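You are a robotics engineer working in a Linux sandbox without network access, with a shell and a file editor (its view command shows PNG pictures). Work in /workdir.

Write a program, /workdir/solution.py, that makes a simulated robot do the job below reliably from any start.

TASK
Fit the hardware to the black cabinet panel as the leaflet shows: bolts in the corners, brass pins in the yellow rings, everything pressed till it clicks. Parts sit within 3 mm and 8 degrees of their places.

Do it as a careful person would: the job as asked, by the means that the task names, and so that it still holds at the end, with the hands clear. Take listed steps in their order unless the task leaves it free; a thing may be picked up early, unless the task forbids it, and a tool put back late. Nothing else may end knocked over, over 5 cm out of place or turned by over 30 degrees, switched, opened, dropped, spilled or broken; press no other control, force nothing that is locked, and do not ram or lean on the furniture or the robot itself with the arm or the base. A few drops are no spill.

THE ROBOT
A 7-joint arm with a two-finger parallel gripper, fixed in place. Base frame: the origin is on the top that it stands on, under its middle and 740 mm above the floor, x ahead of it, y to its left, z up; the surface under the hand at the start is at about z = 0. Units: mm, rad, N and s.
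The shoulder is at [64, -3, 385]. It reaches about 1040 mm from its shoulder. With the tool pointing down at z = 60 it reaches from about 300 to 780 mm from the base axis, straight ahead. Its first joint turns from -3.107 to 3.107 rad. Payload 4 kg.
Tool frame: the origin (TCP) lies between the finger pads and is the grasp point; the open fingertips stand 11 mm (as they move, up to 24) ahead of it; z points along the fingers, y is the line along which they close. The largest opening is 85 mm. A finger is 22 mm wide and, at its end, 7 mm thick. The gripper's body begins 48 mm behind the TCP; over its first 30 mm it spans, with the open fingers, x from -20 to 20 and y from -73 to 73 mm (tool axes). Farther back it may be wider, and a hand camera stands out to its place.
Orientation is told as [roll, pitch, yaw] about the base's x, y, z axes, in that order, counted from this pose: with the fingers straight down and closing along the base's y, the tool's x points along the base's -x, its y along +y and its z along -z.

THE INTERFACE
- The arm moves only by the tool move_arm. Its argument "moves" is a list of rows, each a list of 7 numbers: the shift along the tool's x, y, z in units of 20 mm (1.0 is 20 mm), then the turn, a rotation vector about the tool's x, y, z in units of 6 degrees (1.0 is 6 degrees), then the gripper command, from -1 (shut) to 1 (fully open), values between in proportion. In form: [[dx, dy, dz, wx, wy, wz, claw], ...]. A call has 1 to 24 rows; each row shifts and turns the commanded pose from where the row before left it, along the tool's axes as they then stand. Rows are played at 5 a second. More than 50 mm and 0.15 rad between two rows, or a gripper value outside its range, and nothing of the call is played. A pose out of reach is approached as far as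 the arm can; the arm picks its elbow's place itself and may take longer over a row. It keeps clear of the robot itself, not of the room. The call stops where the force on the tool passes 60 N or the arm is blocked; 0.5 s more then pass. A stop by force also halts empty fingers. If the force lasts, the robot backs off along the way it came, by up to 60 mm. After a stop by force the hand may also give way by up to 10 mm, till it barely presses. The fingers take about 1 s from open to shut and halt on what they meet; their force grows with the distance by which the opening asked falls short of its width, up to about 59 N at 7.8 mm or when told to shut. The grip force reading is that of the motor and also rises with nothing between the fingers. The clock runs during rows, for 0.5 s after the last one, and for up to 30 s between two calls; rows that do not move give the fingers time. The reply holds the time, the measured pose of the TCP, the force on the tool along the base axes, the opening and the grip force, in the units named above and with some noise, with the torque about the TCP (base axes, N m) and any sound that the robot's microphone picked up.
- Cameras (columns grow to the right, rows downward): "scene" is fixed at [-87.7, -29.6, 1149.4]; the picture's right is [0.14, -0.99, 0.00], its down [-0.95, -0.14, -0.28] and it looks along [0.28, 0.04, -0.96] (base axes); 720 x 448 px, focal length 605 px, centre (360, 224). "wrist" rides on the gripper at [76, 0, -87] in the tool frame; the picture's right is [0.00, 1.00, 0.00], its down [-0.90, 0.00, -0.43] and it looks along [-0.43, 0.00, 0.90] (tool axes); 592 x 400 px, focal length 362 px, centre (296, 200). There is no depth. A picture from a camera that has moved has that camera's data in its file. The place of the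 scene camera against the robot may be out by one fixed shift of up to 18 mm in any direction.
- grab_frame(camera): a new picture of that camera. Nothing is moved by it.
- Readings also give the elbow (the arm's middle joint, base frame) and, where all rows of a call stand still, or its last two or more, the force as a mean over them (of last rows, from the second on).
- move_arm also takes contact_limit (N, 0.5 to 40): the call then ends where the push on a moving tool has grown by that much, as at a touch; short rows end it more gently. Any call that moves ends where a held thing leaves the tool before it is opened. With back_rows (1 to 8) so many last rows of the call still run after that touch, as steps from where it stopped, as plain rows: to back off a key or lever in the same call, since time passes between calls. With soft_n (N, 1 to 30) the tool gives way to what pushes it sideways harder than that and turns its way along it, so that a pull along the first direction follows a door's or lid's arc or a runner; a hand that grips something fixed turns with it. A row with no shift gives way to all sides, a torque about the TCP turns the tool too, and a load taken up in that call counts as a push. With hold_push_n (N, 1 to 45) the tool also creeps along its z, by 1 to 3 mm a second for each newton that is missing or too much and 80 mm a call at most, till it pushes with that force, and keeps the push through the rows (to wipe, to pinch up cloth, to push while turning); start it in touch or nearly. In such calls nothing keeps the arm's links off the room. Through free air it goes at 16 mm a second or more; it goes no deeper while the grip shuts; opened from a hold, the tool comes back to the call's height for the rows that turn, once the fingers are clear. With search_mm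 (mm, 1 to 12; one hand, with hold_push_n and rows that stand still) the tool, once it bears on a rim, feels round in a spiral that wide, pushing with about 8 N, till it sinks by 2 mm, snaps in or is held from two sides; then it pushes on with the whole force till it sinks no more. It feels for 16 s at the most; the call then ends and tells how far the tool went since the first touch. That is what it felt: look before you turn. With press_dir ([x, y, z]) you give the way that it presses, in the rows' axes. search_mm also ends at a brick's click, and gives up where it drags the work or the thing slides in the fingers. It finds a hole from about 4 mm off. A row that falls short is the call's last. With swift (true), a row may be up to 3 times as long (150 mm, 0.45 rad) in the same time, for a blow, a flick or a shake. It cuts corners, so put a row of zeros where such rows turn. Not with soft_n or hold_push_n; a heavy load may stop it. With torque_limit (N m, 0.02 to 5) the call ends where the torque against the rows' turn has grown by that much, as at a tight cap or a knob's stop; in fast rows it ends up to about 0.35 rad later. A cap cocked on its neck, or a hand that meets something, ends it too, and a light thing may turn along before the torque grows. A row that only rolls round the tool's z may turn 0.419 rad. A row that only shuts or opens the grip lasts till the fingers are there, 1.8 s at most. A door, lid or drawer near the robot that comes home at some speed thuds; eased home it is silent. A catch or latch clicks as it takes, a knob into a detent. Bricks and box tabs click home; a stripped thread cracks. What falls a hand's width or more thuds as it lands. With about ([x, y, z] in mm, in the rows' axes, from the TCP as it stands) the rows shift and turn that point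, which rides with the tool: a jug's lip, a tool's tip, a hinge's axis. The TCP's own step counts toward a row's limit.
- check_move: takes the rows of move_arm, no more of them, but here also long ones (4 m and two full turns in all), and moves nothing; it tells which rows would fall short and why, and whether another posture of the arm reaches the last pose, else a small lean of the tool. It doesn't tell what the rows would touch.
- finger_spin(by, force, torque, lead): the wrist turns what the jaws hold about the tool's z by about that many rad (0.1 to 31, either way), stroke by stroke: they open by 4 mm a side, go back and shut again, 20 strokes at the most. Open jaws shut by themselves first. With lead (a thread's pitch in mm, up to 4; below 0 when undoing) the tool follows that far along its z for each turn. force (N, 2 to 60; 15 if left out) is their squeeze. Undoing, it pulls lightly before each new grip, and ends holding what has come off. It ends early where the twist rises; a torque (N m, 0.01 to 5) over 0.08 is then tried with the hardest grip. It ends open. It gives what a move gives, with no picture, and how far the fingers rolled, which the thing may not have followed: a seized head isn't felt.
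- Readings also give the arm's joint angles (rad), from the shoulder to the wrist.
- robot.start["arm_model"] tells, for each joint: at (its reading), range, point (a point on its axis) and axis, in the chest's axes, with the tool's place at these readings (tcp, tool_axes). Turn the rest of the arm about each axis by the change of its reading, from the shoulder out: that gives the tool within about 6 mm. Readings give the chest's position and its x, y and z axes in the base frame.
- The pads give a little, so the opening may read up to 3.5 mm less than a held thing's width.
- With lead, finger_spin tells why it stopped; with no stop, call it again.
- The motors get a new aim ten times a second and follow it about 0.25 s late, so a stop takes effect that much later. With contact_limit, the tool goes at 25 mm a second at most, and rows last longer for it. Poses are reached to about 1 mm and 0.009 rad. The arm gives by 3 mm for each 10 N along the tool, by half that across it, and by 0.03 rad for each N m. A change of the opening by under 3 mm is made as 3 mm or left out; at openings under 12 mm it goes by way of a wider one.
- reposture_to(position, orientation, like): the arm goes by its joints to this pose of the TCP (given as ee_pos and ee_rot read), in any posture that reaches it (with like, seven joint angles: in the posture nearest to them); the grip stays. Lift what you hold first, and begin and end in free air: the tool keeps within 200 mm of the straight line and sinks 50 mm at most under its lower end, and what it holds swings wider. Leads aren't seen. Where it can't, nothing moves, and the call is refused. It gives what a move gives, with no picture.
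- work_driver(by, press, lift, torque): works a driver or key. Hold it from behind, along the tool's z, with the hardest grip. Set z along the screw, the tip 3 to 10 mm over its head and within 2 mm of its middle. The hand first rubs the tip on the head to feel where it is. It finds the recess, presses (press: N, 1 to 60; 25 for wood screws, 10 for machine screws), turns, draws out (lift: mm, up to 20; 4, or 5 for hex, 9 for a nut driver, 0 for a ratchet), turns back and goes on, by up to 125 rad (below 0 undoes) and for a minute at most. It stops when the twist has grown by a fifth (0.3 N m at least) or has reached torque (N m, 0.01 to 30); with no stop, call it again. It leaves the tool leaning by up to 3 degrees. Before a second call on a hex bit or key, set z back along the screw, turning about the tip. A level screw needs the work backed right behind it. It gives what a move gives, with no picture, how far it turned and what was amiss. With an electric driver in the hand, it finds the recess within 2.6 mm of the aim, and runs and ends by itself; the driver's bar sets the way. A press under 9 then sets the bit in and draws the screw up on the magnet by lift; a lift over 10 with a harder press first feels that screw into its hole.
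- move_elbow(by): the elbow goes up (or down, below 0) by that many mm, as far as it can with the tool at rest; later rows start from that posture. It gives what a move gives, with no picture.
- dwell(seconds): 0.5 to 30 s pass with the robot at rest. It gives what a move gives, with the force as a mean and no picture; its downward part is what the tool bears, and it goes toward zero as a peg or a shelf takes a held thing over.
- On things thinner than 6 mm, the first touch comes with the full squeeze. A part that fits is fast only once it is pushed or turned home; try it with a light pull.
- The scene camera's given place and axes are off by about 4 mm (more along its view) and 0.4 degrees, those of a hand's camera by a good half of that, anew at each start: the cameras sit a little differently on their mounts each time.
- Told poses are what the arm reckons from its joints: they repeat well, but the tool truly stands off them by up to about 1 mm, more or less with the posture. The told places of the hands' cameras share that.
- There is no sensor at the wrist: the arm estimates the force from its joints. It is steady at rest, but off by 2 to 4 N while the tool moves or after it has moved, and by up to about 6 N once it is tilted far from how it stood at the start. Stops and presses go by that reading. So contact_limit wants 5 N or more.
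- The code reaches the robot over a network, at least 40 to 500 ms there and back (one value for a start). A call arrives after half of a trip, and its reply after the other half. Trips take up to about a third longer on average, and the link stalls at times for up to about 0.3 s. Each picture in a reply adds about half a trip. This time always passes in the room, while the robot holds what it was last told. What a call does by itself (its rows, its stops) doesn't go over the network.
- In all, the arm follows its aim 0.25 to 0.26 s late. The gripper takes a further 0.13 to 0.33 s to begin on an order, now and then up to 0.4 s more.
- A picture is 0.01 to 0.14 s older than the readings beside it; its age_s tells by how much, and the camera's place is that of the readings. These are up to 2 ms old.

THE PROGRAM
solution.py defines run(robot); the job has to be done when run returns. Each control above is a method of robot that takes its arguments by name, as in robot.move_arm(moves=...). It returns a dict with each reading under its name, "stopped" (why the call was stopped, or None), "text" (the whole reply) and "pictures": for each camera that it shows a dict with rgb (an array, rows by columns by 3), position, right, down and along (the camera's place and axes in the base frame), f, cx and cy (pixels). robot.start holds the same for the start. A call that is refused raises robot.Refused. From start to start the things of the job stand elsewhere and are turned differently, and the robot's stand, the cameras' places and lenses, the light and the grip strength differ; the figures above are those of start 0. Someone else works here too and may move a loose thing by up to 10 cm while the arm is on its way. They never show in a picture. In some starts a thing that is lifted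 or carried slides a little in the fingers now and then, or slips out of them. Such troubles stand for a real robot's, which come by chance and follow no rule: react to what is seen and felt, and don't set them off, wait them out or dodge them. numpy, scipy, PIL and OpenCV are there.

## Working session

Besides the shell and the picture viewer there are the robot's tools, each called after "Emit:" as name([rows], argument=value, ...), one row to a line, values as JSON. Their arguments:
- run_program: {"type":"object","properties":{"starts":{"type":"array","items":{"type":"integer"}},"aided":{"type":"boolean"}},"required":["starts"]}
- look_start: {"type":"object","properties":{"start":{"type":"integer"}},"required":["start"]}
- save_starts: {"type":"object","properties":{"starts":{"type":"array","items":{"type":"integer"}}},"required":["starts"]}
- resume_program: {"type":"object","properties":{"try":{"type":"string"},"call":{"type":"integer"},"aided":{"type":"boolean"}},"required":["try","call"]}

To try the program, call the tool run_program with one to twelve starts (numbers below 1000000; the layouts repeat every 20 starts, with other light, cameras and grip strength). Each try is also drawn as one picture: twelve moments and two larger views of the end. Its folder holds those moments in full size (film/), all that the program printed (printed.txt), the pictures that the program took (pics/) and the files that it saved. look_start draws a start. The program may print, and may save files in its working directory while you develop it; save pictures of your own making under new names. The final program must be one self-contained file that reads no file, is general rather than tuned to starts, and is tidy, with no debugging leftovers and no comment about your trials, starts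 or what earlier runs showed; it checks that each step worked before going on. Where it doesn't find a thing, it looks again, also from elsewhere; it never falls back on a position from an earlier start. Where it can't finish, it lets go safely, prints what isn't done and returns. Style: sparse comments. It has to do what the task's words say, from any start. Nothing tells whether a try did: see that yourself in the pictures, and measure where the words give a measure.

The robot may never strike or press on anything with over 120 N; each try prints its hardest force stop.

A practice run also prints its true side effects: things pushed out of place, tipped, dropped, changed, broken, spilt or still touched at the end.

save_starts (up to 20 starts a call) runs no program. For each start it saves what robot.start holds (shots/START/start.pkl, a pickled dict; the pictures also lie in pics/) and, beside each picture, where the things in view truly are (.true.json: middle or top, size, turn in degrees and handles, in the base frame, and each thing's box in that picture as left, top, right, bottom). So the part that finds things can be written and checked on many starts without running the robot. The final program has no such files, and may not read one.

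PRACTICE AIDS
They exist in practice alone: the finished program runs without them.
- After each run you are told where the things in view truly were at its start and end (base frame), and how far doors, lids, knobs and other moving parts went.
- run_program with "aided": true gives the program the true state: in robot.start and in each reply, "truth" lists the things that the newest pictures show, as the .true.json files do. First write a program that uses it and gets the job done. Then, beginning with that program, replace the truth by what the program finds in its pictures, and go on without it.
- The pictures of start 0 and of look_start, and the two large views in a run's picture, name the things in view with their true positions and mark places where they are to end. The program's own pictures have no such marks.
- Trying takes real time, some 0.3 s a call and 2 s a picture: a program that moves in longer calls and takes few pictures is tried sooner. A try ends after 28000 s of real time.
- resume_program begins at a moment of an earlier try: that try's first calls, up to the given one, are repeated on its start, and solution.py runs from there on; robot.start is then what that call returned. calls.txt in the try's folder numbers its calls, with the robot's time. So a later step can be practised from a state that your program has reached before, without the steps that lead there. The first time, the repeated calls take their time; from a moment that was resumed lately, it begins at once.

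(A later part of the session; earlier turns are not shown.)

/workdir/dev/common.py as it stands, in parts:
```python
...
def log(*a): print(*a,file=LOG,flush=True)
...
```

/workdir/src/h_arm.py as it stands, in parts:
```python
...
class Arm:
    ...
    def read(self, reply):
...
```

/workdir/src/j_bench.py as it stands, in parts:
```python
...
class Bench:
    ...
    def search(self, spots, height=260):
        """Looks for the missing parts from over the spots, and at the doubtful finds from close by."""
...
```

```bash
cd /workdir; ls runs/022_start240 | grep -v '^[cs][0-9]' | head; grep -v -E "^    push|^   glide|^   reposture|^plan|^slack" runs/022_start240/log.txt | cut -c1-175 | head -75
```

```text
calls.txt
film
film.png
log.txt
pics
printed.txt
solution.py
missing []
===== dowel [-189.0  -40.0] 81.5
locate dowel [-306.0 -143.0   30.0] 0.62 -> True [-306.1 -143.5   30.1] 0.41 tilt 0 views 22 23
pick dowel w 8/17 lean 0 cost 1.7 seen 0.72 of 0.41 moved [-0.1  0.2  0.0] 0.1 deg c024
gripped 134.2 [-305.9 -143.4   54.5] err [-0.2 -0.3  0.4] 0.005 F [-0.1 -0.9  0.7] gap 8.2 71.0  
inhand 0.71>0.74 k0 0.78 [-0.1  0.0 -0.0] [-0.0 -0.1 -0.0] c025
floor lift 0.0 lean 0
stands dowel 0.17 [-1.1  0.7  5.0] tilt 0.4 truth [-0.9  0.4  5.1] tilt 0 yaw 181 c026
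stands dowel 0.57 [-1.1  0.8  5.5] tilt 1.6 truth [-0.9  0.4  5.1] tilt 0 yaw 181 c027
press lean 0 [ 0.3  0.9 10.4]
   ! 196.7 [-188.8  -39.7   73.4] [-0.0 -1.0 30.0] ['heard: snap']
===== dowel [-189.0   20.0] 197.9
locate dowel [-440.3  -20.7   18.9] 0.54 -> True [-439.3  -20.8   19.0] 0.67 tilt 90 views 29 30
pick dowel w 8/17 lean -20 cost 4.0 seen 0.71 of 0.67 moved [0.2 0.3 0.2] 0.2 deg c031
gripped 224.1 [-450.5  -26.2   40.9] err [ 0.2  0.4 -0.0] 0.002 F [ 0.4 -1.0  2.0] gap 7.4 70.4  
inhand 0.11>0.46 k1 0.58 [ 1.1 -0.1  0.6] [-0.0 -0.4 -0.1] c032
floor lift 4.3 lean 70
stands dowel 0.42 [-0.0 -0.5  5.4] tilt 0.3 truth [0.4 0.4 6.1] tilt 178 yaw 0 c033
press lean 0 [-0.9 -0.6  9.5]
   ! 278.8 [-189.7   19.2   73.5] [ 0.0 -2.0 24.0] ['heard: snap']
===== dowel [189.0 -40.0] 280.1
locate dowel [-336.0   27.8   18.9] 0.65 -> True [-335.8   27.8   18.9] 0.68 tilt 90 views 34 35
pick dowel w 8/17 lean -20 cost 5.3 seen 0.64 of 0.68 moved [ 0.4 -0.4  0.1] 0.0 deg c036
gripped 295.5 [-346.0   34.0   42.8] err [-0.0  0.4  0.2] 0.005 F [-1.6 -1.1  1.6] gap 7.4 70.5  
inhand 0.17>0.31 k7 0.48 [ 1.6 -0.1  5.4] [-0.0 10.2 -0.0] c037
inhand 0.48>0.51 k0 0.57 [-0.2  0.0 -0.0] [-0.0  0.3 -0.0] c038
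floor lift 1.0 lean 59
blocked at 9.7
TROUBLE there is no free way
locate dowel [229.6 -42.6  18.8] 0.64 -> True [230.0 -42.0  19.0] 0.66 tilt 90 views 41 42
locate dowel [188.6 -40.5  48.5] 0.68 -> True [230.0 -42.0  19.0] 0.66 tilt 90 views 39 42
pick dowel w 8/17 lean -20 cost 5.3 seen 0.70 of 0.66 moved [-0.3 -0.4  0.1] 0.2 deg c043
gripped 383.3 [242.1 -41.8  42.7] err [0.1 0.4 0.4] 0.003 F [ 1.8 -0.9  0.2] gap 7.4 70.7  
inhand 0.31>0.43 k0 0.44 [-0.2 -0.0 -0.2] [-0.0  0.4 -0.0] c044
floor lift 3.9 lean 70
blocked at 10.3
inhand 0.13>0.46 k1 0.51 [ 0.7 -0.0  0.4] [-0.0 -0.6 -0.0] c045
floor lift 4.5 lean 70
stands dowel 0.51 [ 0.5 -0.5  8.4] tilt 1.6 truth [-0.9 -1.0 10.1] tilt 179 yaw -2 c046
   ! 435.6 [153.0 -56.3 397.0] [-2.0 -0.0 -1.0] ["out of reach, approached as far as the arm can: row 9 (row 9: the arm would meet the robot's body; short by 8.0 mm and 0.07 r
press lean -6 [ 0.2 -0.5 12.6]
   ! 471.9 [186.7 -49.0  74.1] [ 1.0 -0.0 30.0] ['heard: snap']
===== dowel [189.0  20.0] 473.1
locate dowel [-294.1   10.0   18.9] 0.70 -> True [-294.0    9.4   19.1] 0.70 tilt 90 views 47 48
pick dowel w 8/17 lean 0 cost 3.0 seen 0.68 of 0.70 moved [0.3 0.0 0.1] 0.3 deg c049
gripped 496.2 [-303.6   16.0   40.8] err [0.5 0.2 0.2] 0.004 F [ 0.5 -1.8  3.3] gap 7.4 70.6  
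inhand 0.69>0.71 k0 0.71 [ 0.0 -0.0  0.0] [-0.0  0.0 -0.0] c050
locate dowel [ -0.2 -15.5  37.3] 0.70 -> True [ -0.5 -15.7  37.0] 0.62 tilt 90 views 51 52
pick dowel w 8/17 lean 70 cost 4.7 seen 0.73 of 0.62 moved [-0.4 -0.6  0.1] 0.1 deg c053
gripped 555.1 [ 17.9 -26.5  53.5] err [ 0.5 -0.1  0.6] 0.007 F [ 4.9 -2.6  0.2] gap 7.4 70.3  
inhand 0.09>0.78 k1 0.91 [-1.2  0.0 -0.7] [-0.0 -0.8  0.0] c054
floor lift 3.4 lean -19
stands dowel 0.53 [ 0.3 -0.1  5.2] tilt 0.7 truth [ 0.4 -0.0  5.1] tilt 3 yaw 44 c055
press lean 0 [0.5 0.2 9.0]
   ! 613.0 [189.2  20.2  74.0] [ 2.0 -2.0  2.0] ['heard: snap', 'stopped in row 1: the force on the tool passed its limit at 60 N (the readings are from after the stop); the c
===== bolt [-189.0  -92.0] 614.0
locate bolt [-351.0  -83.2   39.2] 0.44 -> True [-350.8  -83.3   39.5] 0.47 tilt 1 views 56 57
pick bolt w 8/17 lean -1 cost 1.2 seen 0.60 of 0.47 moved [ 0.3  0.2 -0.1] 0.5 deg c058
gripped 634.7 [-350.3  -83.2   54.6] err [-0.3 -0.5  0.3] 0.003 F [ 0.9 -1.2  2.4] gap 7.4 70.9  
inhand 0.43>0.59 k0 0.68 [0.3 0.0 0.1] [-0.0  0.5  0.0] c059
floor lift 0.0 lean 1
   ! 653.3 [-189.3  -90.1   61.5] [ 2.0  1.0 13.0] ['heard: snap']
stands bolt 0.57 [-0.5  2.4  0.6] tilt 1.7 truth [-1.1  0.4  0.8] tilt 0 yaw 59 c060
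===== bolt [-189.0   72.0] 656.8
locate bolt [-395.8  -83.6   39.4] 0.36 -> True [-395.7  -83.1   39.3] 0.45 tilt 1 views 61 62
pick bolt w 8/17 lean 1 cost 1.2 seen 0.60 of 0.45 moved [-0.4  0.2 -0.1] 0.3 deg c063
gripped 682.9 [-395.9  -82.6   54.0] err [ 0.5  0.0 -0.4] 0.003 F [ 0.3 -1.7  2.4] gap 7.4 70.3  
inhand 0.29>0.57 k0 0.62 [-0.8 -0.0 -0.4] [-0.0 -0.8 -0.0] c064
floor lift 0.0 lean 1
   ! 701.2 [-188.2   73.7   60.8] [-2.0 -2.0 11.0] ['heard: snap']
stands bolt 0.57 [-0.9  0.6  0.1] tilt 2.8 truth [0.6 1.4 0.8] tilt 1 yaw -15 c065
===== bolt [189.0 -92.0] 704.7
locate bolt [-305.7  -83.2   39.1] 0.43 -> True [-305.8  -83.4   39.2] 0.41 tilt 1 views 66 67
pick bolt w 8/17 lean -11 cost 1.5 seen 0.58 of 0.41 moved [ 0.4 -0.4 -0.1] 0.1 deg c068
gripped 721.5 [-308.5  -81.5   56.2] err [ 0.1  0.3 -0.4] 0.002 F [ 0.2 -0.7  0.6] gap 7.4 70.5  
```

View /workdir/runs/022_start240/film.png

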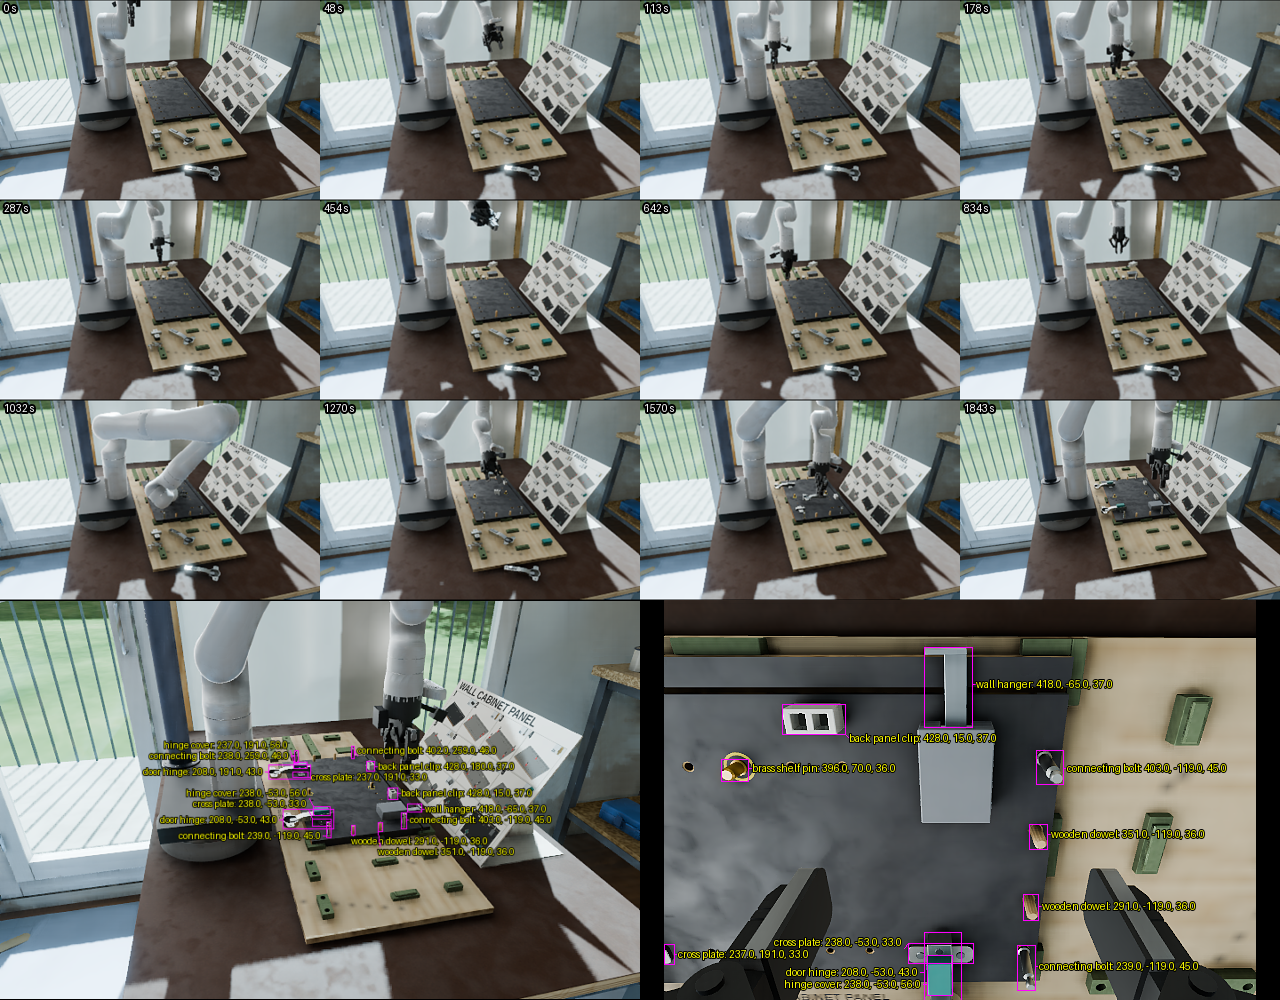

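```bash
cd /workdir && cat dev/ov.py; python dev/ov.py 022_start240 4 3 70 c032 c037 c044 c054; for s in 240 241 243 244; do echo == $s; grep -E "^inhand|^TROUBLE|^pick|^blocked|^met" runs/022_start$s/log.txt | grep -B2 -A0 -E "TROUBLE" | grep -v "^--" | cut -c1-140 | head -42; done
```

```text
from lib import *
# usage: ov.py RUN cols scale half name...
d=glob.glob('/workdir/runs/'+sys.argv[1])[-1]; cols,sc,half=int(sys.argv[2]),float(sys.argv[3]),int(sys.argv[4]); I=[];N=[]
for n in sys.argv[5:]:
    v=view_of(f'{d}/{n.rstrip("-")}.pkl')
    if os.path.exists(f'{d}/{n.rstrip("-")}.ov') and half:
        items,c=pickle.load(open(f'{d}/{n.rstrip("-")}.ov','rb')); I.append(overlay(v,[] if n.endswith('-') else [(SHAPES[s],T) for s,T in items],c,half,sc))
    else: I.append(cv2.resize(bright(v.rgb),None,fx=2*half*sc/400 if half else sc,fy=2*half*sc/400 if half else sc,interpolation=cv2.INTER_AREA))
    N.append(n)
sheet(I,cols,'/tmp/a.png',N)
== 240
inhand 0.48>0.51 k0 0.57 [-0.2  0.0 -0.0] [-0.0  0.3 -0.0] c038
blocked at 9.7
TROUBLE there is no free way
pick pin w 8/17 lean 65 cost 5.4 seen 0.71 of 0.61 moved [-0.2 -0.8 -0.0] 0.2 deg c092
inhand 0.31>0.61 k1 0.68 [-0.9 -0.1 -0.5] [ 0.0  0.1 -0.0] c093
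TROUBLE the part sits badly in the fingers
== 241
pick dowel w 8/17 lean -19 cost 4.2 seen 0.48 of 0.52 moved [-0.3 -0.6 -0.0] 0.6 deg c043
inhand 0.28>0.28 k60 0.45 [-5.8  0.1  5.3] [  0.0 -19.8  -0.0] c044
TROUBLE the part sits badly in the fingers
inhand 0.42>0.51 k1 0.58 [1.0 0.1 0.6] [-0.0  0.4  0.0] c079
pick pin w 8/17 lean -19 cost 3.8 seen 0.66 of 0.50 moved [-0.3  0.4 -0.0] 0.8 deg c085
TROUBLE the part is not held as it should be
== 243
pick dowel w 8/17 lean 70 cost 4.7 seen 0.77 of 0.65 moved [0.2 0.8 0.1] 0.1 deg c042
inhand 0.20>0.84 k0 0.88 [-0.7  0.0 -0.4] [-0.0 -0.5  0.0] c043
TROUBLE the part is not where it was
pick dowel w 8/13 lean -30 cost 6.4 seen 0.65 of 0.61 moved [ 0.3 -0.3  0.2] 0.8 deg c049
TROUBLE the arm did not arrive
pick dowel w 8/17 lean 2 cost 1.3 seen 0.58 of 0.35 moved [-0.7  0.0  0.0] 0.1 deg c052
TROUBLE the arm did not arrive
pick dowel w 8/17 lean -40 cost 3.1 seen 0.53 of 0.60 moved [ 0.8  0.5 -0.1] 0.1 deg c058
met 704.7 [-94.0 -21.1  63.3] err [1.1 1.3 2.6] 0.004 F [-1.1  1.9  9.5] gap 16.8 0.5  
TROUBLE the fingers met something
pick dowel w 8/17 lean -49 cost 3.5 seen 0.67 of 0.46 moved [ 0.4 -0.3  0.2] 0.0 deg c061
met 737.8 [-93.5 -18.9  62.3] err [0.4 1.4 2.1] 0.006 F [0.9 1.8 6.7] gap 16.4 0.1  
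TROUBLE the fingers met something
pick dowel w 8/17 lean -19 cost 3.0 seen 0.70 of 0.48 moved [ 0.2 -0.3  0.1] 0.1 deg c064
met 759.5 [-96.6 -25.3  64.4] err [0.7 1.2 3.9] 0.008 F [-1.3  1.8  8.8] gap 16.8 0.2  
TROUBLE the fingers met something
pick dowel w 8/17 lean -29 cost 3.3 seen 0.74 of 0.49 moved [-0.2 -0.5  0.2] 0.1 deg c067
met 790.0 [-96.2 -23.8  64.5] err [0.5 1.1 2.9] 0.004 F [0.7 1.9 5.3] gap 17.2 1.0  
TROUBLE the fingers met something
inhand 0.31>0.58 k1 0.67 [-0.0 -0.1 -0.3] [ 0.0 -3.2  0.0] c073
blocked at 13.8
TROUBLE the part does not go in
blocked at 15.4
inhand 0.16>0.39 k41 0.93 [-4.7  0.0 -0.4] [-0.0 -0.6 -0.0] c079
TROUBLE the part sits badly in the fingers
pick dowel w 8/17 lean 1 cost 1.3 seen 0.74 of 0.59 moved [-0.2 -0.0  0.0] 0.2 deg c092
inhand 0.80>0.80 k0 0.83 [ 0.0 -0.0  0.0] [ 0.0  0.0 -0.0] c093
TROUBLE the part is not where it was
TROUBLE the part is not where it was
pick dowel w 30/39 lean -30 cost 5.2 seen 0.21 of 0.38 moved [ 0.0 -3.2  0.5] 0.6 deg c135
TROUBLE the part has moved
TROUBLE there is no way to take it
pick dowel w 30/39 lean -30 cost 5.2 seen 0.38 of 0.39 moved [-0.6  1.7 -0.4] 0.2 deg c140
TROUBLE the part is not held as it should be
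pick dowel w 30/39 lean -30 cost 5.9 seen 0.25 of 0.44 moved [-0.3 -3.3  0.5] 0.6 deg c147
TROUBLE the part has moved
TROUBLE there is no way to take it
pick dowel w 30/39 lean -40 cost 5.9 seen 0.29 of 0.41 moved [0.1 0.2 0.0] 0.2 deg c153
TROUBLE the part is not held as it should be
TROUBLE there is no way to take it
pick dowel w 30/39 lean -40 cost 5.9 seen 0.30 of 0.38 moved [ 0.5  0.3 -0.1] 0.6 deg c158
TROUBLE the part is not held as it should be
== 244
inhand 0.11>0.63 k0 0.63 [-0.7  0.0 -0.4] [0.0 0.7 0.0] c030
pick dowel w 8/17 lean -19 cost 4.3 seen 0.72 of 0.73 moved [ 0.3 -1.1 -0.0] 0.2 deg c034
TROUBLE the part sits badly in the fingers
pick dowel w 8/17 lean -20 cost 5.3 seen 0.69 of 0.65 moved [-0.6 -0.1  0.1] 0.2 deg c038
inhand 0.50>0.68 k0 0.68 [0.5 0.1 0.2] [ 0.0 -0.2  0.0] c039
TROUBLE the part sits badly in the fingers
inhand 0.52>0.47 k0 0.54 [-0.2 -0.0 -0.2] [-0.0  0.1  0.0] c084
pick pin w 10/19 lean -10 cost 3.0 seen 0.80 of 0.56 moved [ 0.2 -0.2  0.1] 0.9 deg c090
TROUBLE the part is not held as it should be
pick pin w 10/19 lean -10 cost 3.0 seen 0.73 of 0.50 moved [ 0.3 -0.1  0.0] 2.8 deg c095
TROUBLE the part is not held as it should be
pick pin w 8/17 lean 65 cost 5.4 seen 0.76 of 0.72 moved [-0.2  0.1  0.0] 0.2 deg c102
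inhand 0.43>0.66 k0 0.68 [-0.7 -0.0 -0.5] [ 0.0  0.5 -0.0] c103
TROUBLE the part sits badly in the fingers
inhand 0.45>0.71 k0 0.71 [-0.8 -0.0 -0.4] [-0.0 -0.2  0.0] c108
pick pin w 10/19 lean -10 cost 3.8 seen 0.76 of 0.61 moved [-0.4  0.1  0.0] 0.4 deg c112
TROUBLE the part is not held as it should be
pick pin w 8/17 lean -2 cost 3.0 seen 0.77 of 0.61 moved [-0.4  0.5 -0.0] 0.4 deg c117
TROUBLE the part is not held as it should be
pick pin w 8/17 lean 65 cost 5.4 seen 0.75 of 0.67 moved [-0.2 -0.3  0.0] 0.1 deg c124
inhand 0.44>0.52 k1 0.59 [-0.3 -0.2 -0.4] [ 0.0  0.4 -0.0] c125
TROUBLE the part sits badly in the fingers
inhand 0.53>0.56 k0 0.61 [ 0.1 -0.0  0.1] [-0.0 -0.3 -0.0] c130
pick clip w 14/23 lean 0 cost 1.2 seen 0.76 of 0.61 moved [-0.3  0.3 -0.0] 0.1 deg c134
TROUBLE the part is not held as it should be
inhand 0.65>0.77 k0 0.80 [0.3 0.0 0.1] [0.0 0.1 0.0] c145
pick clip w 28/37 lean -20 cost 3.6 seen 0.72 of 0.71 moved [-0.2  0.0 -0.1] 0.1 deg c149
TROUBLE the part is not held as it should be
TROUBLE the part is not where it was
```

View /tmp/a.png

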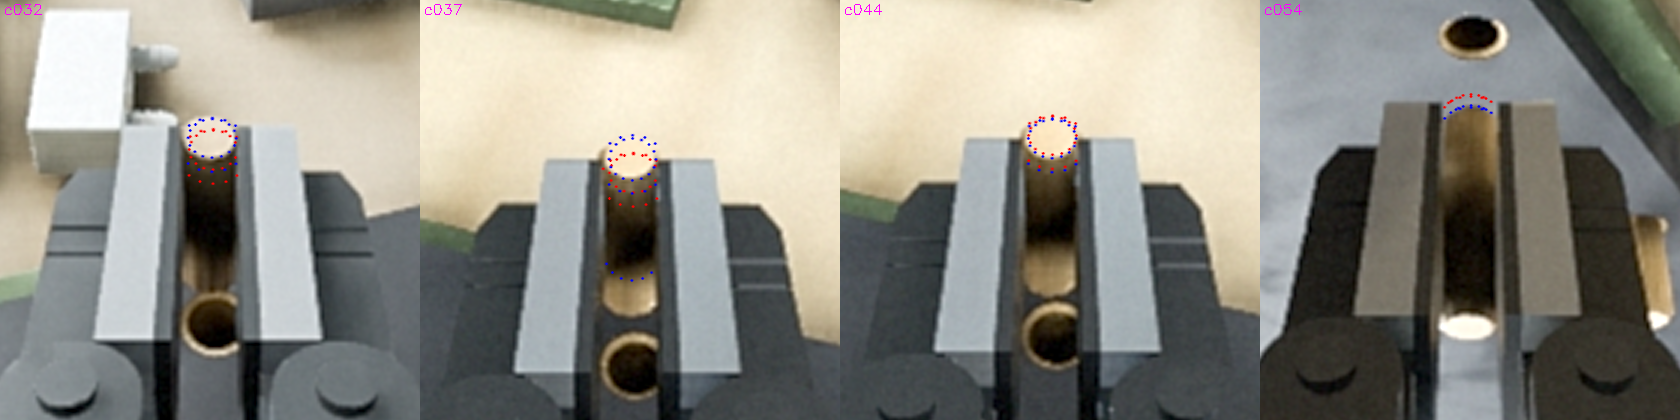

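```bash
cd /workdir && grep -B4 -A2 "not held" runs/022_start244/log.txt runs/022_start241/log.txt -h | cut -c1-260 | head -60; echo; grep -n -B7 "did not arrive" runs/022_start243/log.txt | cut -c1-250
```

```text
plan pin [ -3.3 -81.8  37.8] inf 7.7
pick pin w 10/19 lean -10 cost 3.0 seen 0.80 of 0.56 moved [ 0.2 -0.2  0.1] 0.9 deg c090
gripped 811.2 [ -3.3 -80.1  61.5] err [ 0.2 -0.2  0.3] 0.003 F [-0.2 -2.8  2.6] gap 9.2 74.0  
   ! 814.7 [ 16.8 -35.5 114.4] [ 1.0 -4.0 -0.0] ['stopped in row 10: the held thing left the tool; the commanded pose is now the measured one']
TROUBLE the part is not held as it should be
plan pin [-458.7 -138.0    4.8] inf 7.7
plan pin [ 16.3 -35.8  90.7] 4.4 inf
--
locate pin [ 70.2 -67.7  37.7] 0.55 -> True [ 69.6 -67.8  37.9] 0.50 tilt 95 views 93 94
locate pin [ 16.3 -35.8  90.7] 0.56 -> True [ 69.6 -67.8  37.9] 0.50 tilt 95 views 91 94
plan pin [ 69.6 -67.8  37.9] inf 7.7
pick pin w 10/19 lean -10 cost 3.0 seen 0.73 of 0.50 moved [ 0.3 -0.1  0.0] 2.8 deg c095
TROUBLE the part is not held as it should be
plan pin [-458.7 -138.0    4.8] inf 7.1
plan pin [ 70.4 -66.9  43.5] 7.3 7.6
--
plan pin [ 71.5 -67.3  37.9] inf 7.9
pick pin w 10/19 lean -10 cost 3.8 seen 0.76 of 0.61 moved [-0.4  0.1  0.0] 0.4 deg c112
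gripped 1017.1 [ 70.3 -65.1  60.6] err [-0.4 -0.2  0.5] 0.005 F [ 0.3 -2.4  1.5] gap 9.6 73.8  
   ! 1028.4 [  1.7  19.0 142.4] [-0.0 -3.0  0.0] ['heard: thud', 'stopped in row 2: the held thing left the tool; the commanded pose is now the measured one']
TROUBLE the part is not held as it should be
   reposture [-0.5  0.6 -1.0  2.3  0.9  0.7  3.0] [ 0.2  0.4 -0.0  2.3 -0.1  0.4 -2.3]
   reposture [-0.6  0.7 -0.9  2.3  0.9  0.6  0.3] [ 0.1  0.5 -0.0  2.3 -0.0  0.4  1.3]
--
plan pin [47.2 -5.3 39.4] inf 7.2
pick pin w 8/17 lean -2 cost 3.0 seen 0.77 of 0.61 moved [-0.4  0.5 -0.0] 0.4 deg c117
gripped 1076.1 [50.8  7.4 60.6] err [-0.2  0.6  0.7] 0.005 F [ 3.3 -3.4  3.0] gap 7.0 73.3  
   ! 1077.0 [51.0  6.5 79.0] [ 0.0 -1.0 -0.0] ['stopped in row 3: the held thing left the tool; the commanded pose is now the measured one']
TROUBLE the part is not held as it should be
   reposture [ 0.6  0.5  0.6  2.4 -0.6  0.4 -0.1] [ 0.2  0.5 -0.0  2.4  0.2  0.4 -0.9]
   reposture [-0.4  0.6 -0.6  2.4  0.9  0.5  0.8] [ 0.1  0.5 -0.0  2.4  0.1  0.3  1.6]
--
plan clip [-314.6  -20.2   30.3] 1.4 inf
pick clip w 14/23 lean 0 cost 1.2 seen 0.76 of 0.61 moved [-0.3  0.3 -0.0] 0.1 deg c134
gripped 1218.3 [-315.3  -19.7   54.6] err [-0.1  0.7 -0.3] 0.005 F [ 1.4 -1.8  1.4] gap 14.1 73.2  
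   ! 1221.9 [-109.4   98.4   83.7] [ 1.0 -1.0  1.0] ['stopped in row 9: the held thing left the tool; the commanded pose is now the measured one']
TROUBLE the part is not held as it should be
plan clip [-238.9   39.1   22.0] inf 10.8
plan clip [-109.0   98.3   59.4] 1.3 inf
--
   reposture [ 0.9  0.6  0.4  2.2 -1.3  0.6 -0.9] [ 0.5  0.6 -0.0  2.2 -1.1  0.3 -1.1]
pick clip w 28/37 lean -20 cost 3.6 seen 0.72 of 0.71 moved [-0.2  0.0 -0.1] 0.1 deg c149
gripped 1378.4 [-231.9   38.6   43.5] err [-0.2  0.4  0.8] 0.003 F [ 1.4 -0.5  4.1] gap 28.1 74.0  
   ! 1385.7 [-44.8 -24.0 116.0] [-1.0 -3.0  6.0] ['stopped in row 24: the held thing left the tool; the commanded pose is now the measured one']
TROUBLE the part is not held as it should be
   reposture [ 0.0  0.5 -0.6  2.4  0.8  0.4  1.3] [ 0.5  0.4 -0.0  2.4  0.1  0.3  2.1]
   reposture [ 1.2  0.6  1.1  2.4 -1.0  0.7 -1.0] [ 0.5  0.4 -0.0  2.4 -0.1  0.4 -2.0]
--
   reposture [-0.9  0.6 -0.6  2.3  0.4  0.6 -0.7] [-0.5  0.6 -0.0  2.4 -0.2  0.6 -0.1]
pick pin w 8/17 lean -19 cost 3.8 seen 0.66 of 0.50 moved [-0.3  0.4 -0.0] 0.8 deg c085
gripped 659.4 [  -0.4 -114.4   63.5] err [ 0.2 -0.4  1.2] 0.005 F [ 0.3 -0.1  2.4] gap 7.1 63.8  
   ! 660.3 [  -1.0 -113.9   83.7] [-1.0 -1.0  1.0] ['stopped in row 3: the held thing left the tool; the commanded pose is now the measured one']
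TROUBLE the part is not held as it should be
plan pin [-431.7  -63.7   19.7] inf 7.2
plan pin [  -1.1 -107.4   60.3] inf 7.4

154-locate dowel [-428.2  -92.5   18.9] 0.73 -> True [-427.8  -92.9   19.0] 0.61 tilt 90 views 47 48
155-plan dowel [-427.8  -92.9   19.0] 7.4 7.5
156-   reposture [ 0.5  1.0 -0.6  1.6  0.3  1.2 -0.6] [ 0.9  0.9 -0.0  1.6 -0.2  1.2 -0.2]
157-pick dowel w 8/13 lean -30 cost 6.4 seen 0.65 of 0.61 moved [ 0.3 -0.3  0.2] 0.8 deg c049
158-gripped 523.8 [-436.1  -80.0   42.6] err [0.0 0.1 0.2] 0.003 F [-1.2  3.3 -2.1] gap 7.6 68.1  
159-   reposture [-1.3  1.1  0.6  2.5 -1.8  1.6 -2.8] [-1.8  1.0 -0.0  2.5 -1.8  1.1 -2.7]
160-   ! 546.2 [182.9 -65.0  74.8] [-3.0  1.0 27.0] ['heard: snap']
161:TROUBLE the arm did not arrive
--
164-locate dowel [188.6 -42.2  58.1] 0.61 -> True [189.3 -40.0  47.0] 0.35 tilt 178 views 50 51
165-plan dowel [189.3 -40.0  47.0] 1.4 inf
166-   reposture [-0.4  0.7  0.8  2.1  2.2 -0.7 -0.3] [-0.9  0.6 -0.0  2.1 -0.0  0.5  2.0]
167-pick dowel w 8/17 lean 2 cost 1.3 seen 0.58 of 0.35 moved [-0.7  0.0  0.0] 0.1 deg c052
168-gripped 614.1 [188.1 -40.5  64.7] err [-0.3  0.1  0.3] 0.003 F [-0.8  1.1 -0.1] gap 7.6 69.2  
169-   ! 627.0 [188.5 -40.2 125.2] [-1.0  2.0 -1.0] ['heard: pop']
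170-   reposture [-0.2  0.9  1.1  2.0 -1.0  1.0 -1.5] [-0.9  0.6 -0.0  2.0 -0.0  0.6 -2.5]
171:TROUBLE the arm did not arrive
```

```bash
cd /workdir && grep -h "^stands" runs/022_start24*/log.txt | awk '{k=$2; s=$3; if ($3=="cover") {k=k"c"; s=$4}; a[k]=a[k]" "s} END {for (k in a) print k, a[k]}'; sed -n 120,153p runs/022_start243/log.txt | grep -v glide | cut -c1-170; python dev/ov.py 022_start243 4 3 70 c044 c045- c045 c046-
```

```text
clip  0.77 0.76 0.74 0.75 0.69 0.74
dowel  0.17 0.57 0.42 0.51 0.53 0.68 0.65 0.50 0.41 0.75 0.74 0.64 0.61 0.34 0.70 0.53 0.56 0.00 0.59 0.55
hinge  0.70 0.57 0.59 0.71 0.34 0.63
plate  0.76 0.65 0.63 0.73 0.80 0.69
hanger  0.79 0.78 0.77
bolt  0.57 0.57 0.55 0.57 0.54 0.53 0.48 0.55 0.60 0.68 0.54 0.58 0.56 0.57 0.55 0.60
pin  0.52 0.73 0.21 0.19 0.71 0.71 0.14 0.22 0.73 0.76
hangerc  0.77 0.84 0.80
hingec  0.81 0.72 0.71 0.75 0.72 0.74
    push h 0.7 aim -1.1 F [-4.0 -1.0  5.0] xy [-0.2 -0.0] gap 7.6
    push h 0.6 aim -2.1 F [-4.0 -1.0  6.0] xy [-0.2 -0.0] gap 7.6
    push h 0.2 aim -3.1 F [-5.0 -1.0  8.0] xy [-0.1 -0.0] gap 7.6
    push h 5.0 aim 1.0 F [-6.0 -0.0 11.0] xy [0.0 0.4] gap 7.6
    push h 4.6 aim -0.5 F [-7.0 -1.0 13.0] xy [0.0 0.4] gap 7.6
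    push h 2.7 aim -2.0 F [-6.0 -1.0 12.0] xy [0.2 0.1] gap 7.6
    push h 2.7 aim -3.5 F [-7.0 -1.0 16.0] xy [0.2 0.1] gap 7.6
    push h 2.5 aim -5.0 F [-6.0 -0.0 18.0] xy [0.3 0.1] gap 7.6
    push h 2.2 aim -6.5 F [-7.0 -0.0 22.0] xy [0.2 0.2] gap 7.6
    push h 2.0 aim -8.0 F [-7.0 -1.0 24.0] xy [0.3 0.3] gap 7.6
    push h 1.7 aim -9.5 F [-7.0 -1.0 26.0] xy [0.4 0.3] gap 7.6
    push h 1.4 aim -11.0 F [-6.0 -1.0 28.0] xy [0.1 0.3] gap 7.6
    push h 0.5 aim -12.4 F [-6.0 -1.0 31.0] xy [1.1 0.7] gap 7.6
    push h 0.5 aim -13.4 F [-5.0 -1.0 32.0] xy [1.1 0.8] gap 7.6
    push h 0.3 aim -14.4 F [-5.0 -0.0 34.0] xy [1.1 0.8] gap 7.6
stands dowel 0.64 [ 0.3 -0.2  4.5] tilt 0.7 truth [1.4 0.8 5.0] tilt 177 yaw 14 c044
press lean 0 [-0.3  0.6  9.2]
    push h 7.7 aim 8.6 F [ 1.0 -0.0 -0.0] xy [-0.3 -1.1] gap 0.0
    push h 6.4 aim 6.1 F [-1.0  2.0  3.0] xy [0.2 0.2] gap 0.0
    push h 6.2 aim 3.6 F [-2.0  1.0  8.0] xy [0.2 0.2] gap 0.0
    push h 6.0 aim 1.1 F [-3.0  1.0 15.0] xy [0.3 0.5] gap 0.0
    push h 5.9 aim -1.4 F [-4.0  0.0 19.0] xy [0.3 0.5] gap 0.0
    push h 5.8 aim -3.9 F [-4.0  0.0 24.0] xy [0.4 0.5] gap 0.0
    push h 5.7 aim -6.4 F [-5.0 -1.0 30.0] xy [0.4 0.6] gap 0.0
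    push h 5.6 aim -8.9 F [-5.0 -1.0 34.0] xy [0.5 0.6] gap 0.0
    push h 5.5 aim -11.4 F [-6.0 -1.0 41.0] xy [0.7 0.7] gap 0.0
    push h 5.4 aim -13.9 F [-7.0 -1.0 46.0] xy [0.8 0.7] gap 0.0
    push h 5.3 aim -15.4 F [-5.0 -1.0 47.0] xy [0.8 0.7] gap 0.0
    push h 5.2 aim -16.4 F [-6.0 -1.0 50.0] xy [1.0 0.7] gap 0.0
    push h 5.2 aim -17.4 F [-6.0  0.0 52.0] xy [1.0 0.6] gap 0.0
locate dowel [189.3 -40.2  40.5] 0.64 -> False [189.3 -40.2  40.5] 0.64 tilt 1 views 45 46
TROUBLE the part is not where it was
   reposture [ 0.8  1.0  0.2  1.3  2.7 -1.6 -0.6] [ 0.7  1.0 -0.0  1.3 -0.3  1.6  2.4]
   reposture [ 1.8  0.9  1.1  2.2 -1.1  0.9 -1.2] [ 1.0  0.6 -0.0  2.2 -0.1  0.4 -2.2]
```

View /tmp/a.png

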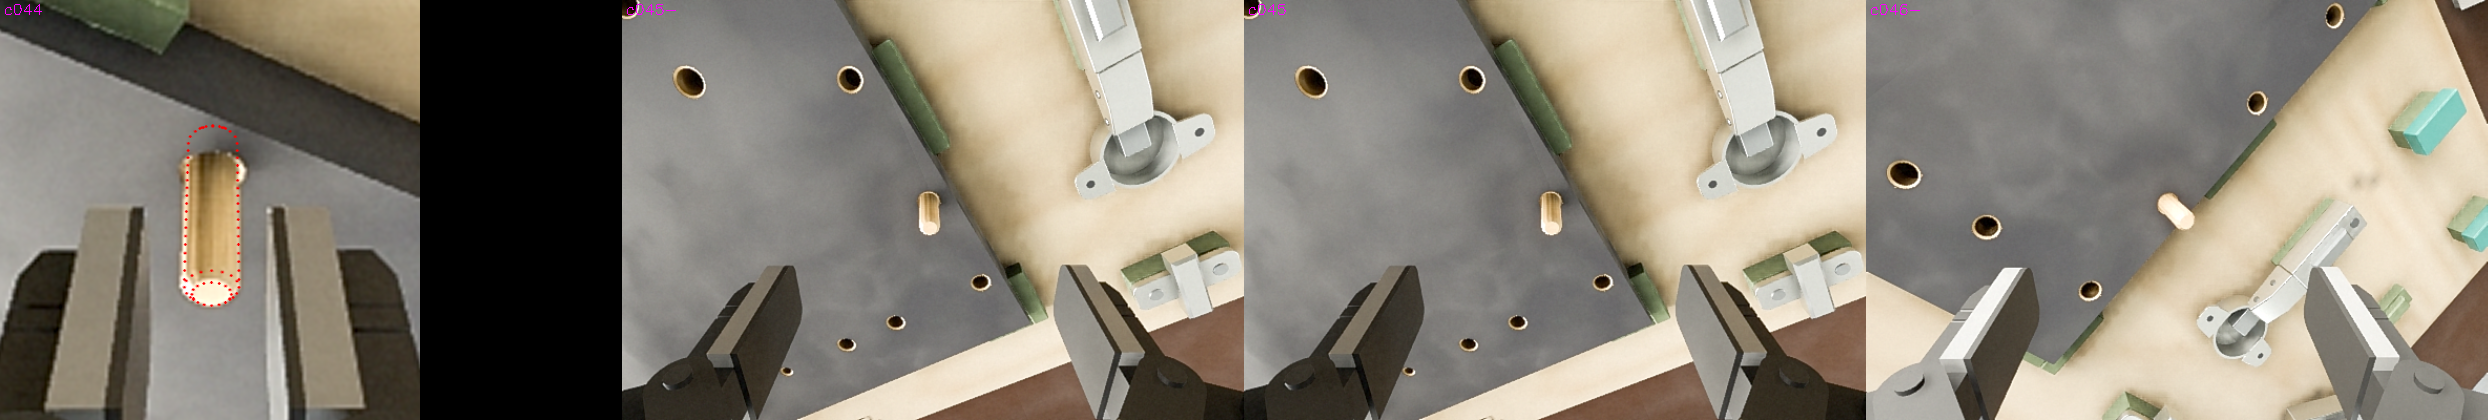

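```bash
cd /workdir && cat > dev/snaps.py <<'E'
import sys,re,glob
for f in sorted(sum([glob.glob('/workdir/runs/'+a+'/log.txt') for a in sys.argv[1:]],[])):
    out={};kind=None;last=None;mode='';tilt=''
    L=open(f).read().split('\n')
    for i,l in enumerate(L):
        if l.startswith('====='): kind=l[6:].split('[')[0].strip()
        if l.startswith('floor lift'): mode='g'+l.split()[-1]; tilt=''
        if l.startswith('stands'): m=re.search(r'truth.*tilt (\d+)',l); t=int(m.group(1)) if m else -1; tl=min(t,180-t)
        if l.startswith('press lean'): mode='P'; tilt='t%d'%tl
        if l.startswith('    push'):
            last=float(re.search(r'F \[(.*?)\]',l).group(1).split()[2]); h=l.split()[2]
            if not L[i+1].startswith(('    push','   !')) and 'snap' not in L[i-1] and last>20: out.setdefault(kind,[]).append('%s%s:NO%.0f'%(mode,tilt,last))
        if 'heard: snap' in l: out.setdefault(kind,[]).append('%s%s:%.0f'%(mode,tilt,last or 0))
    print(f.split('/')[3],'; '.join(k[:2]+k[6:8]+' '+' '.join(v) for k,v in out.items()))
E
python dev/snaps.py '022_*'; grep -h "^pick.*w 8/1.*lean\|^inhand\|^floor lift\|^blocked" runs/022_start24[0134]/log.txt | grep -A3 "^pick \(dowel\|pin\)" | awk '/^pick/{printf "\n%s %s %s |",$2,$4,$6} /^inhand/{printf " %s %s %s%s%s",$2,$3,$5,$6,$7} /^floor/{printf " L%s/%s",$3,$5} /^blocked/{printf " BLOCK%s",$3}' | grep " L" | cut -c1-110
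```

```text
022_start240 do g0:NO33 Pt0:30 Pt2:24 Pt1:35 g-19:NO35 Pt3:43; bo g1:11 g1:9 g-10:11 g0:10; pi Pt2:14 g1:22; cl g0:NO37 Pt0:33 g-2:21; pl g-8:21 g-30:16; hi g1:22 g-20:25; hico g-10:11 g-20:24; ha g0:26; ha c g0:19
022_start241 do g0:14 g0:17 Pt1:19 g0:NO23 Pt0:10; bo g0:11 g0:12 g-9:9 g0:11
022_start243 do g-21:28 g-20:NO29 Pt1:38 g-20:NO34 Pt3:NO52 Pt3:52 g0:NO29 g0:NO31 Pt0:40; bo g-20:11 g0:13 g-9:9 g-10:10; pi g-10:16 g0:16; cl g-1:26 g-1:22; pl g-20:22 g2:10; hi g-20:19 g0:33; hico g-19:25 g1:15; ha g1:12; ha c g10:20
022_start244 do Pt0:21 Pt1:18 Pt1:11 g-20:NO22 Pt1:10; bo g0:7 g0:12 g-9:12 g0:7; pi g-20:24 g0:19; cl g-1:28 g0:25; pl g-9:23 g-26:18; hi g-9:NO39 Pt18:23 g-17:31; hico g-10:18 g-21:22; ha g0:24; ha c g0:16
dowel 8/17 0 | 0.71>0.74 k0 [-0.10.0-0.0] L0.0/0
dowel 8/17 -20 | 0.11>0.46 k1 [1.1-0.1 L4.3/70
dowel 8/17 -20 | 0.17>0.31 k7 [1.6-0.1 0.48>0.51 k0 [-0.20.0-0.0] L1.0/59
dowel 8/17 -20 | 0.31>0.43 k0 [-0.2-0.0-0.2] L3.9/70 BLOCK10.3
dowel 8/17 70 | 0.09>0.78 k1 [-1.20.0-0.7] L3.4/-19
pin 8/17 66 | 0.53>0.58 k1 [0.1-0.2 L2.3/-30 BLOCK9.3
pin 8/17 0 | 0.42>0.63 k0 [0.4-0.0 L0.0/1 0.58>0.65 k0 [-0.00.1-0.2]
dowel 8/17 0 | 0.44>0.65 k0 [-0.7-0.0-0.4] L0.0/0
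dowel 8/17 0 | 0.57>0.69 k0 [-0.3-0.0-0.2] L0.0/0
dowel 8/17 -20 | 0.39>0.40 k0 [0.2-0.0 L4.8/70
dowel 8/17 0 | 0.71>0.72 k0 [-0.10.0-0.1] L4.8/0
pin 8/17 64 | 0.53>0.62 k0 [-0.3-0.1-0.2] L3.0/-30 BLOCK7.6
dowel 8/17 -20 | 0.59>0.69 k1 [0.2-0.2 L0.0/-21
dowel 8/17 70 | 0.59>0.76 k0 [-0.50.0-0.3] L4.1/-20
dowel 8/17 70 | 0.20>0.84 k0 [-0.70.0-0.4] L3.2/-20
dowel 8/17 -49 | 0.40>0.68 k1 [0.90.10.4] L3.7/41 BLOCK15.3
dowel 8/17 1 | 0.64>0.75 k0 [0.2-0.0 L5.0/0 BLOCK15.4
dowel 8/17 1 | 0.67>0.70 k0 [-0.30.0-0.1] L4.5/0 BLOCK15.2
dowel 8/17 1 | 0.80>0.80 k0 [0.0-0.0 L4.9/0
pin 8/17 -10 | 0.56>0.62 k0 [-0.2-0.0-0.1] L0.0/-10
pin 8/17 0 | 0.43>0.69 k0 [-0.8-0.0-0.4] L0.0/0 0.12>0.50 k0 [-1.50.0-0.9]
dowel 8/17 -20 | 0.54>0.59 k0 [0.3-0.1 L4.5/70
dowel 8/17 -20 | 0.11>0.63 k0 [-0.70.0-0.4] L3.7/69
dowel 8/17 70 | 0.56>0.88 k0 [-0.5-0.0-0.3] L3.4/-20 0.21>0.71 k35 [5.1-0.0
dowel 8/17 70 | 0.89>0.91 k0 [0.1-0.0 L2.7/-20
pin 8/17 67 | 0.51>0.47 k0 [-0.30.0-0.2] L2.2/-30 BLOCK9.6
pin 8/17 -20 | 0.45>0.71 k0 [-0.8-0.0-0.4] L0.0/-20
pin 8/17 0 | 0.53>0.56 k0 [0.1-0.0 L0.0/0 0.49>0.86 k0 [0.30.10.5]
```

```bash
cd /workdir && for s in 240 241 244; do awk '/===== pin/{p=1} /===== clip/{p=0} p' runs/022_start$s/log.txt | grep -v -E "reposture|^plan|^locate" | grep -B7 -A3 "^blocked" | cut -c1-130; done | head -44; python dev/ov.py 022_start240 4 3 70 c092 c093 c093- c094 >/dev/null; grep -n "^inhand\|^pick" runs/022_start240/log.txt | sed -n '/pin/,+1p' | cut -c1-30,60-140 | head -12
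```

```text
   glide [-0.7 -0.0 13.8] 0.002 [ 1.0 -2.0 -0.0]
   glide [ 0.5 -0.1  9.9] 0.002 [ 1.0 -2.0  0.0]
floor lift 2.3 lean -30
    push h 4.1 aim 3.0 F [ 1.0 -1.0  3.0] xy [0.4 0.1] gap 7.4
    push h 4.1 aim 1.5 F [ 1.0 -1.0  6.0] xy [0.2 0.2] gap 7.4
    push h 4.0 aim 0.0 F [ 3.0 -1.0 11.0] xy [0.0 0.3] gap 7.4
    push h 4.0 aim -1.0 F [ 2.0  1.0 14.0] xy [0.0 0.2] gap 7.4
blocked at 9.3
inhand 0.68>0.73 k0 0.74 [-0.3 -0.0 -0.2] [ 0.0  0.1 -0.0] c084
slack [0.0 0.0 0.0] detour [0.0 0.0 0.0]
   glide [ 0.2 -0.1 17.2] 0.004 [ 2.0 -1.0  0.0]
floor lift 3.0 lean -30
    push h 4.6 aim 2.5 F [-1.0  1.0  3.0] xy [-0.5  0.9] gap 7.6
    push h 4.6 aim 1.0 F [-1.0  1.0  7.0] xy [-0.6  1.1] gap 7.6
    push h 4.5 aim -0.5 F [-2.0  0.0  5.0] xy [-0.5  0.7] gap 7.6
    push h 2.8 aim -2.0 F [-3.0  3.0  9.0] xy [ 0.2 -0.9] gap 7.6
    push h 2.5 aim -3.4 F [-3.0  2.0 12.0] xy [ 0.3 -1.3] gap 7.6
    push h 2.3 aim -4.4 F [-3.0  1.0 16.0] xy [ 0.2 -1.3] gap 7.6
blocked at 7.6
inhand 0.42>0.51 k1 0.58 [1.0 0.1 0.6] [-0.0  0.4  0.0] c079
slack [0.0 0.0 0.0] detour [0.0 0.0 0.0]
   glide [ 0.2  0.2 17.3] 0.005 [1.0 1.0 1.0]
   glide [-0.3 -0.2 10.9] 0.002 [ 1.0 -2.0  2.0]
floor lift 2.2 lean -30
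    push h 4.5 aim 4.1 F [ 1.0 -3.0  0.0] xy [ 0.2 -0.3] gap 7.8
    push h 4.5 aim 2.6 F [ 1.0 -3.0  4.0] xy [ 0.1 -0.2] gap 7.8
    push h 4.5 aim 1.1 F [ 1.0 -4.0  7.0] xy [-0.1 -0.3] gap 7.8
    push h 4.4 aim -0.4 F [ 1.0 -3.0 12.0] xy [-0.1 -0.2] gap 7.8
    push h 4.3 aim -1.4 F [-0.0 -4.0 15.0] xy [-0.1  0.0] gap 7.8
blocked at 9.6
inhand 0.52>0.47 k0 0.54 [-0.2 -0.0 -0.2] [-0.0  0.1  0.0] c084
slack [0.0 0.0 0.0] detour [0.0 0.0 0.0]
   glide [ 0.5 -0.3 16.5] 0.002 [-1.0 -3.0  2.0]
336:pick pin w 10/19 lean 0 cod [ 0.4  0.0 -0.0] 0.2 deg c078
338:inhand 0.49>0.54 k0 0.56 [ c079
346:pick pin w 8/17 lean 66 cod [ 0.3 -0.9 -0.0] 0.7 deg c082
349:inhand 0.53>0.58 k1 0.68 [.0] c083
389:pick pin w 8/17 lean 0 cos [0.3 0.2 0.0] 0.2 deg c088
392:inhand 0.61>0.73 k0 0.75 [.0] c089
400:pick pin w 8/17 lean 65 cod [-0.2 -0.8 -0.0] 0.2 deg c092
403:inhand 0.31>0.61 k1 0.68 [.0] c093
413:pick pin w 8/17 lean 0 cos [ 0.2 -0.0  0.0] 0.1 deg c097
415:inhand 0.42>0.63 k0 0.63 [.0] c098
```

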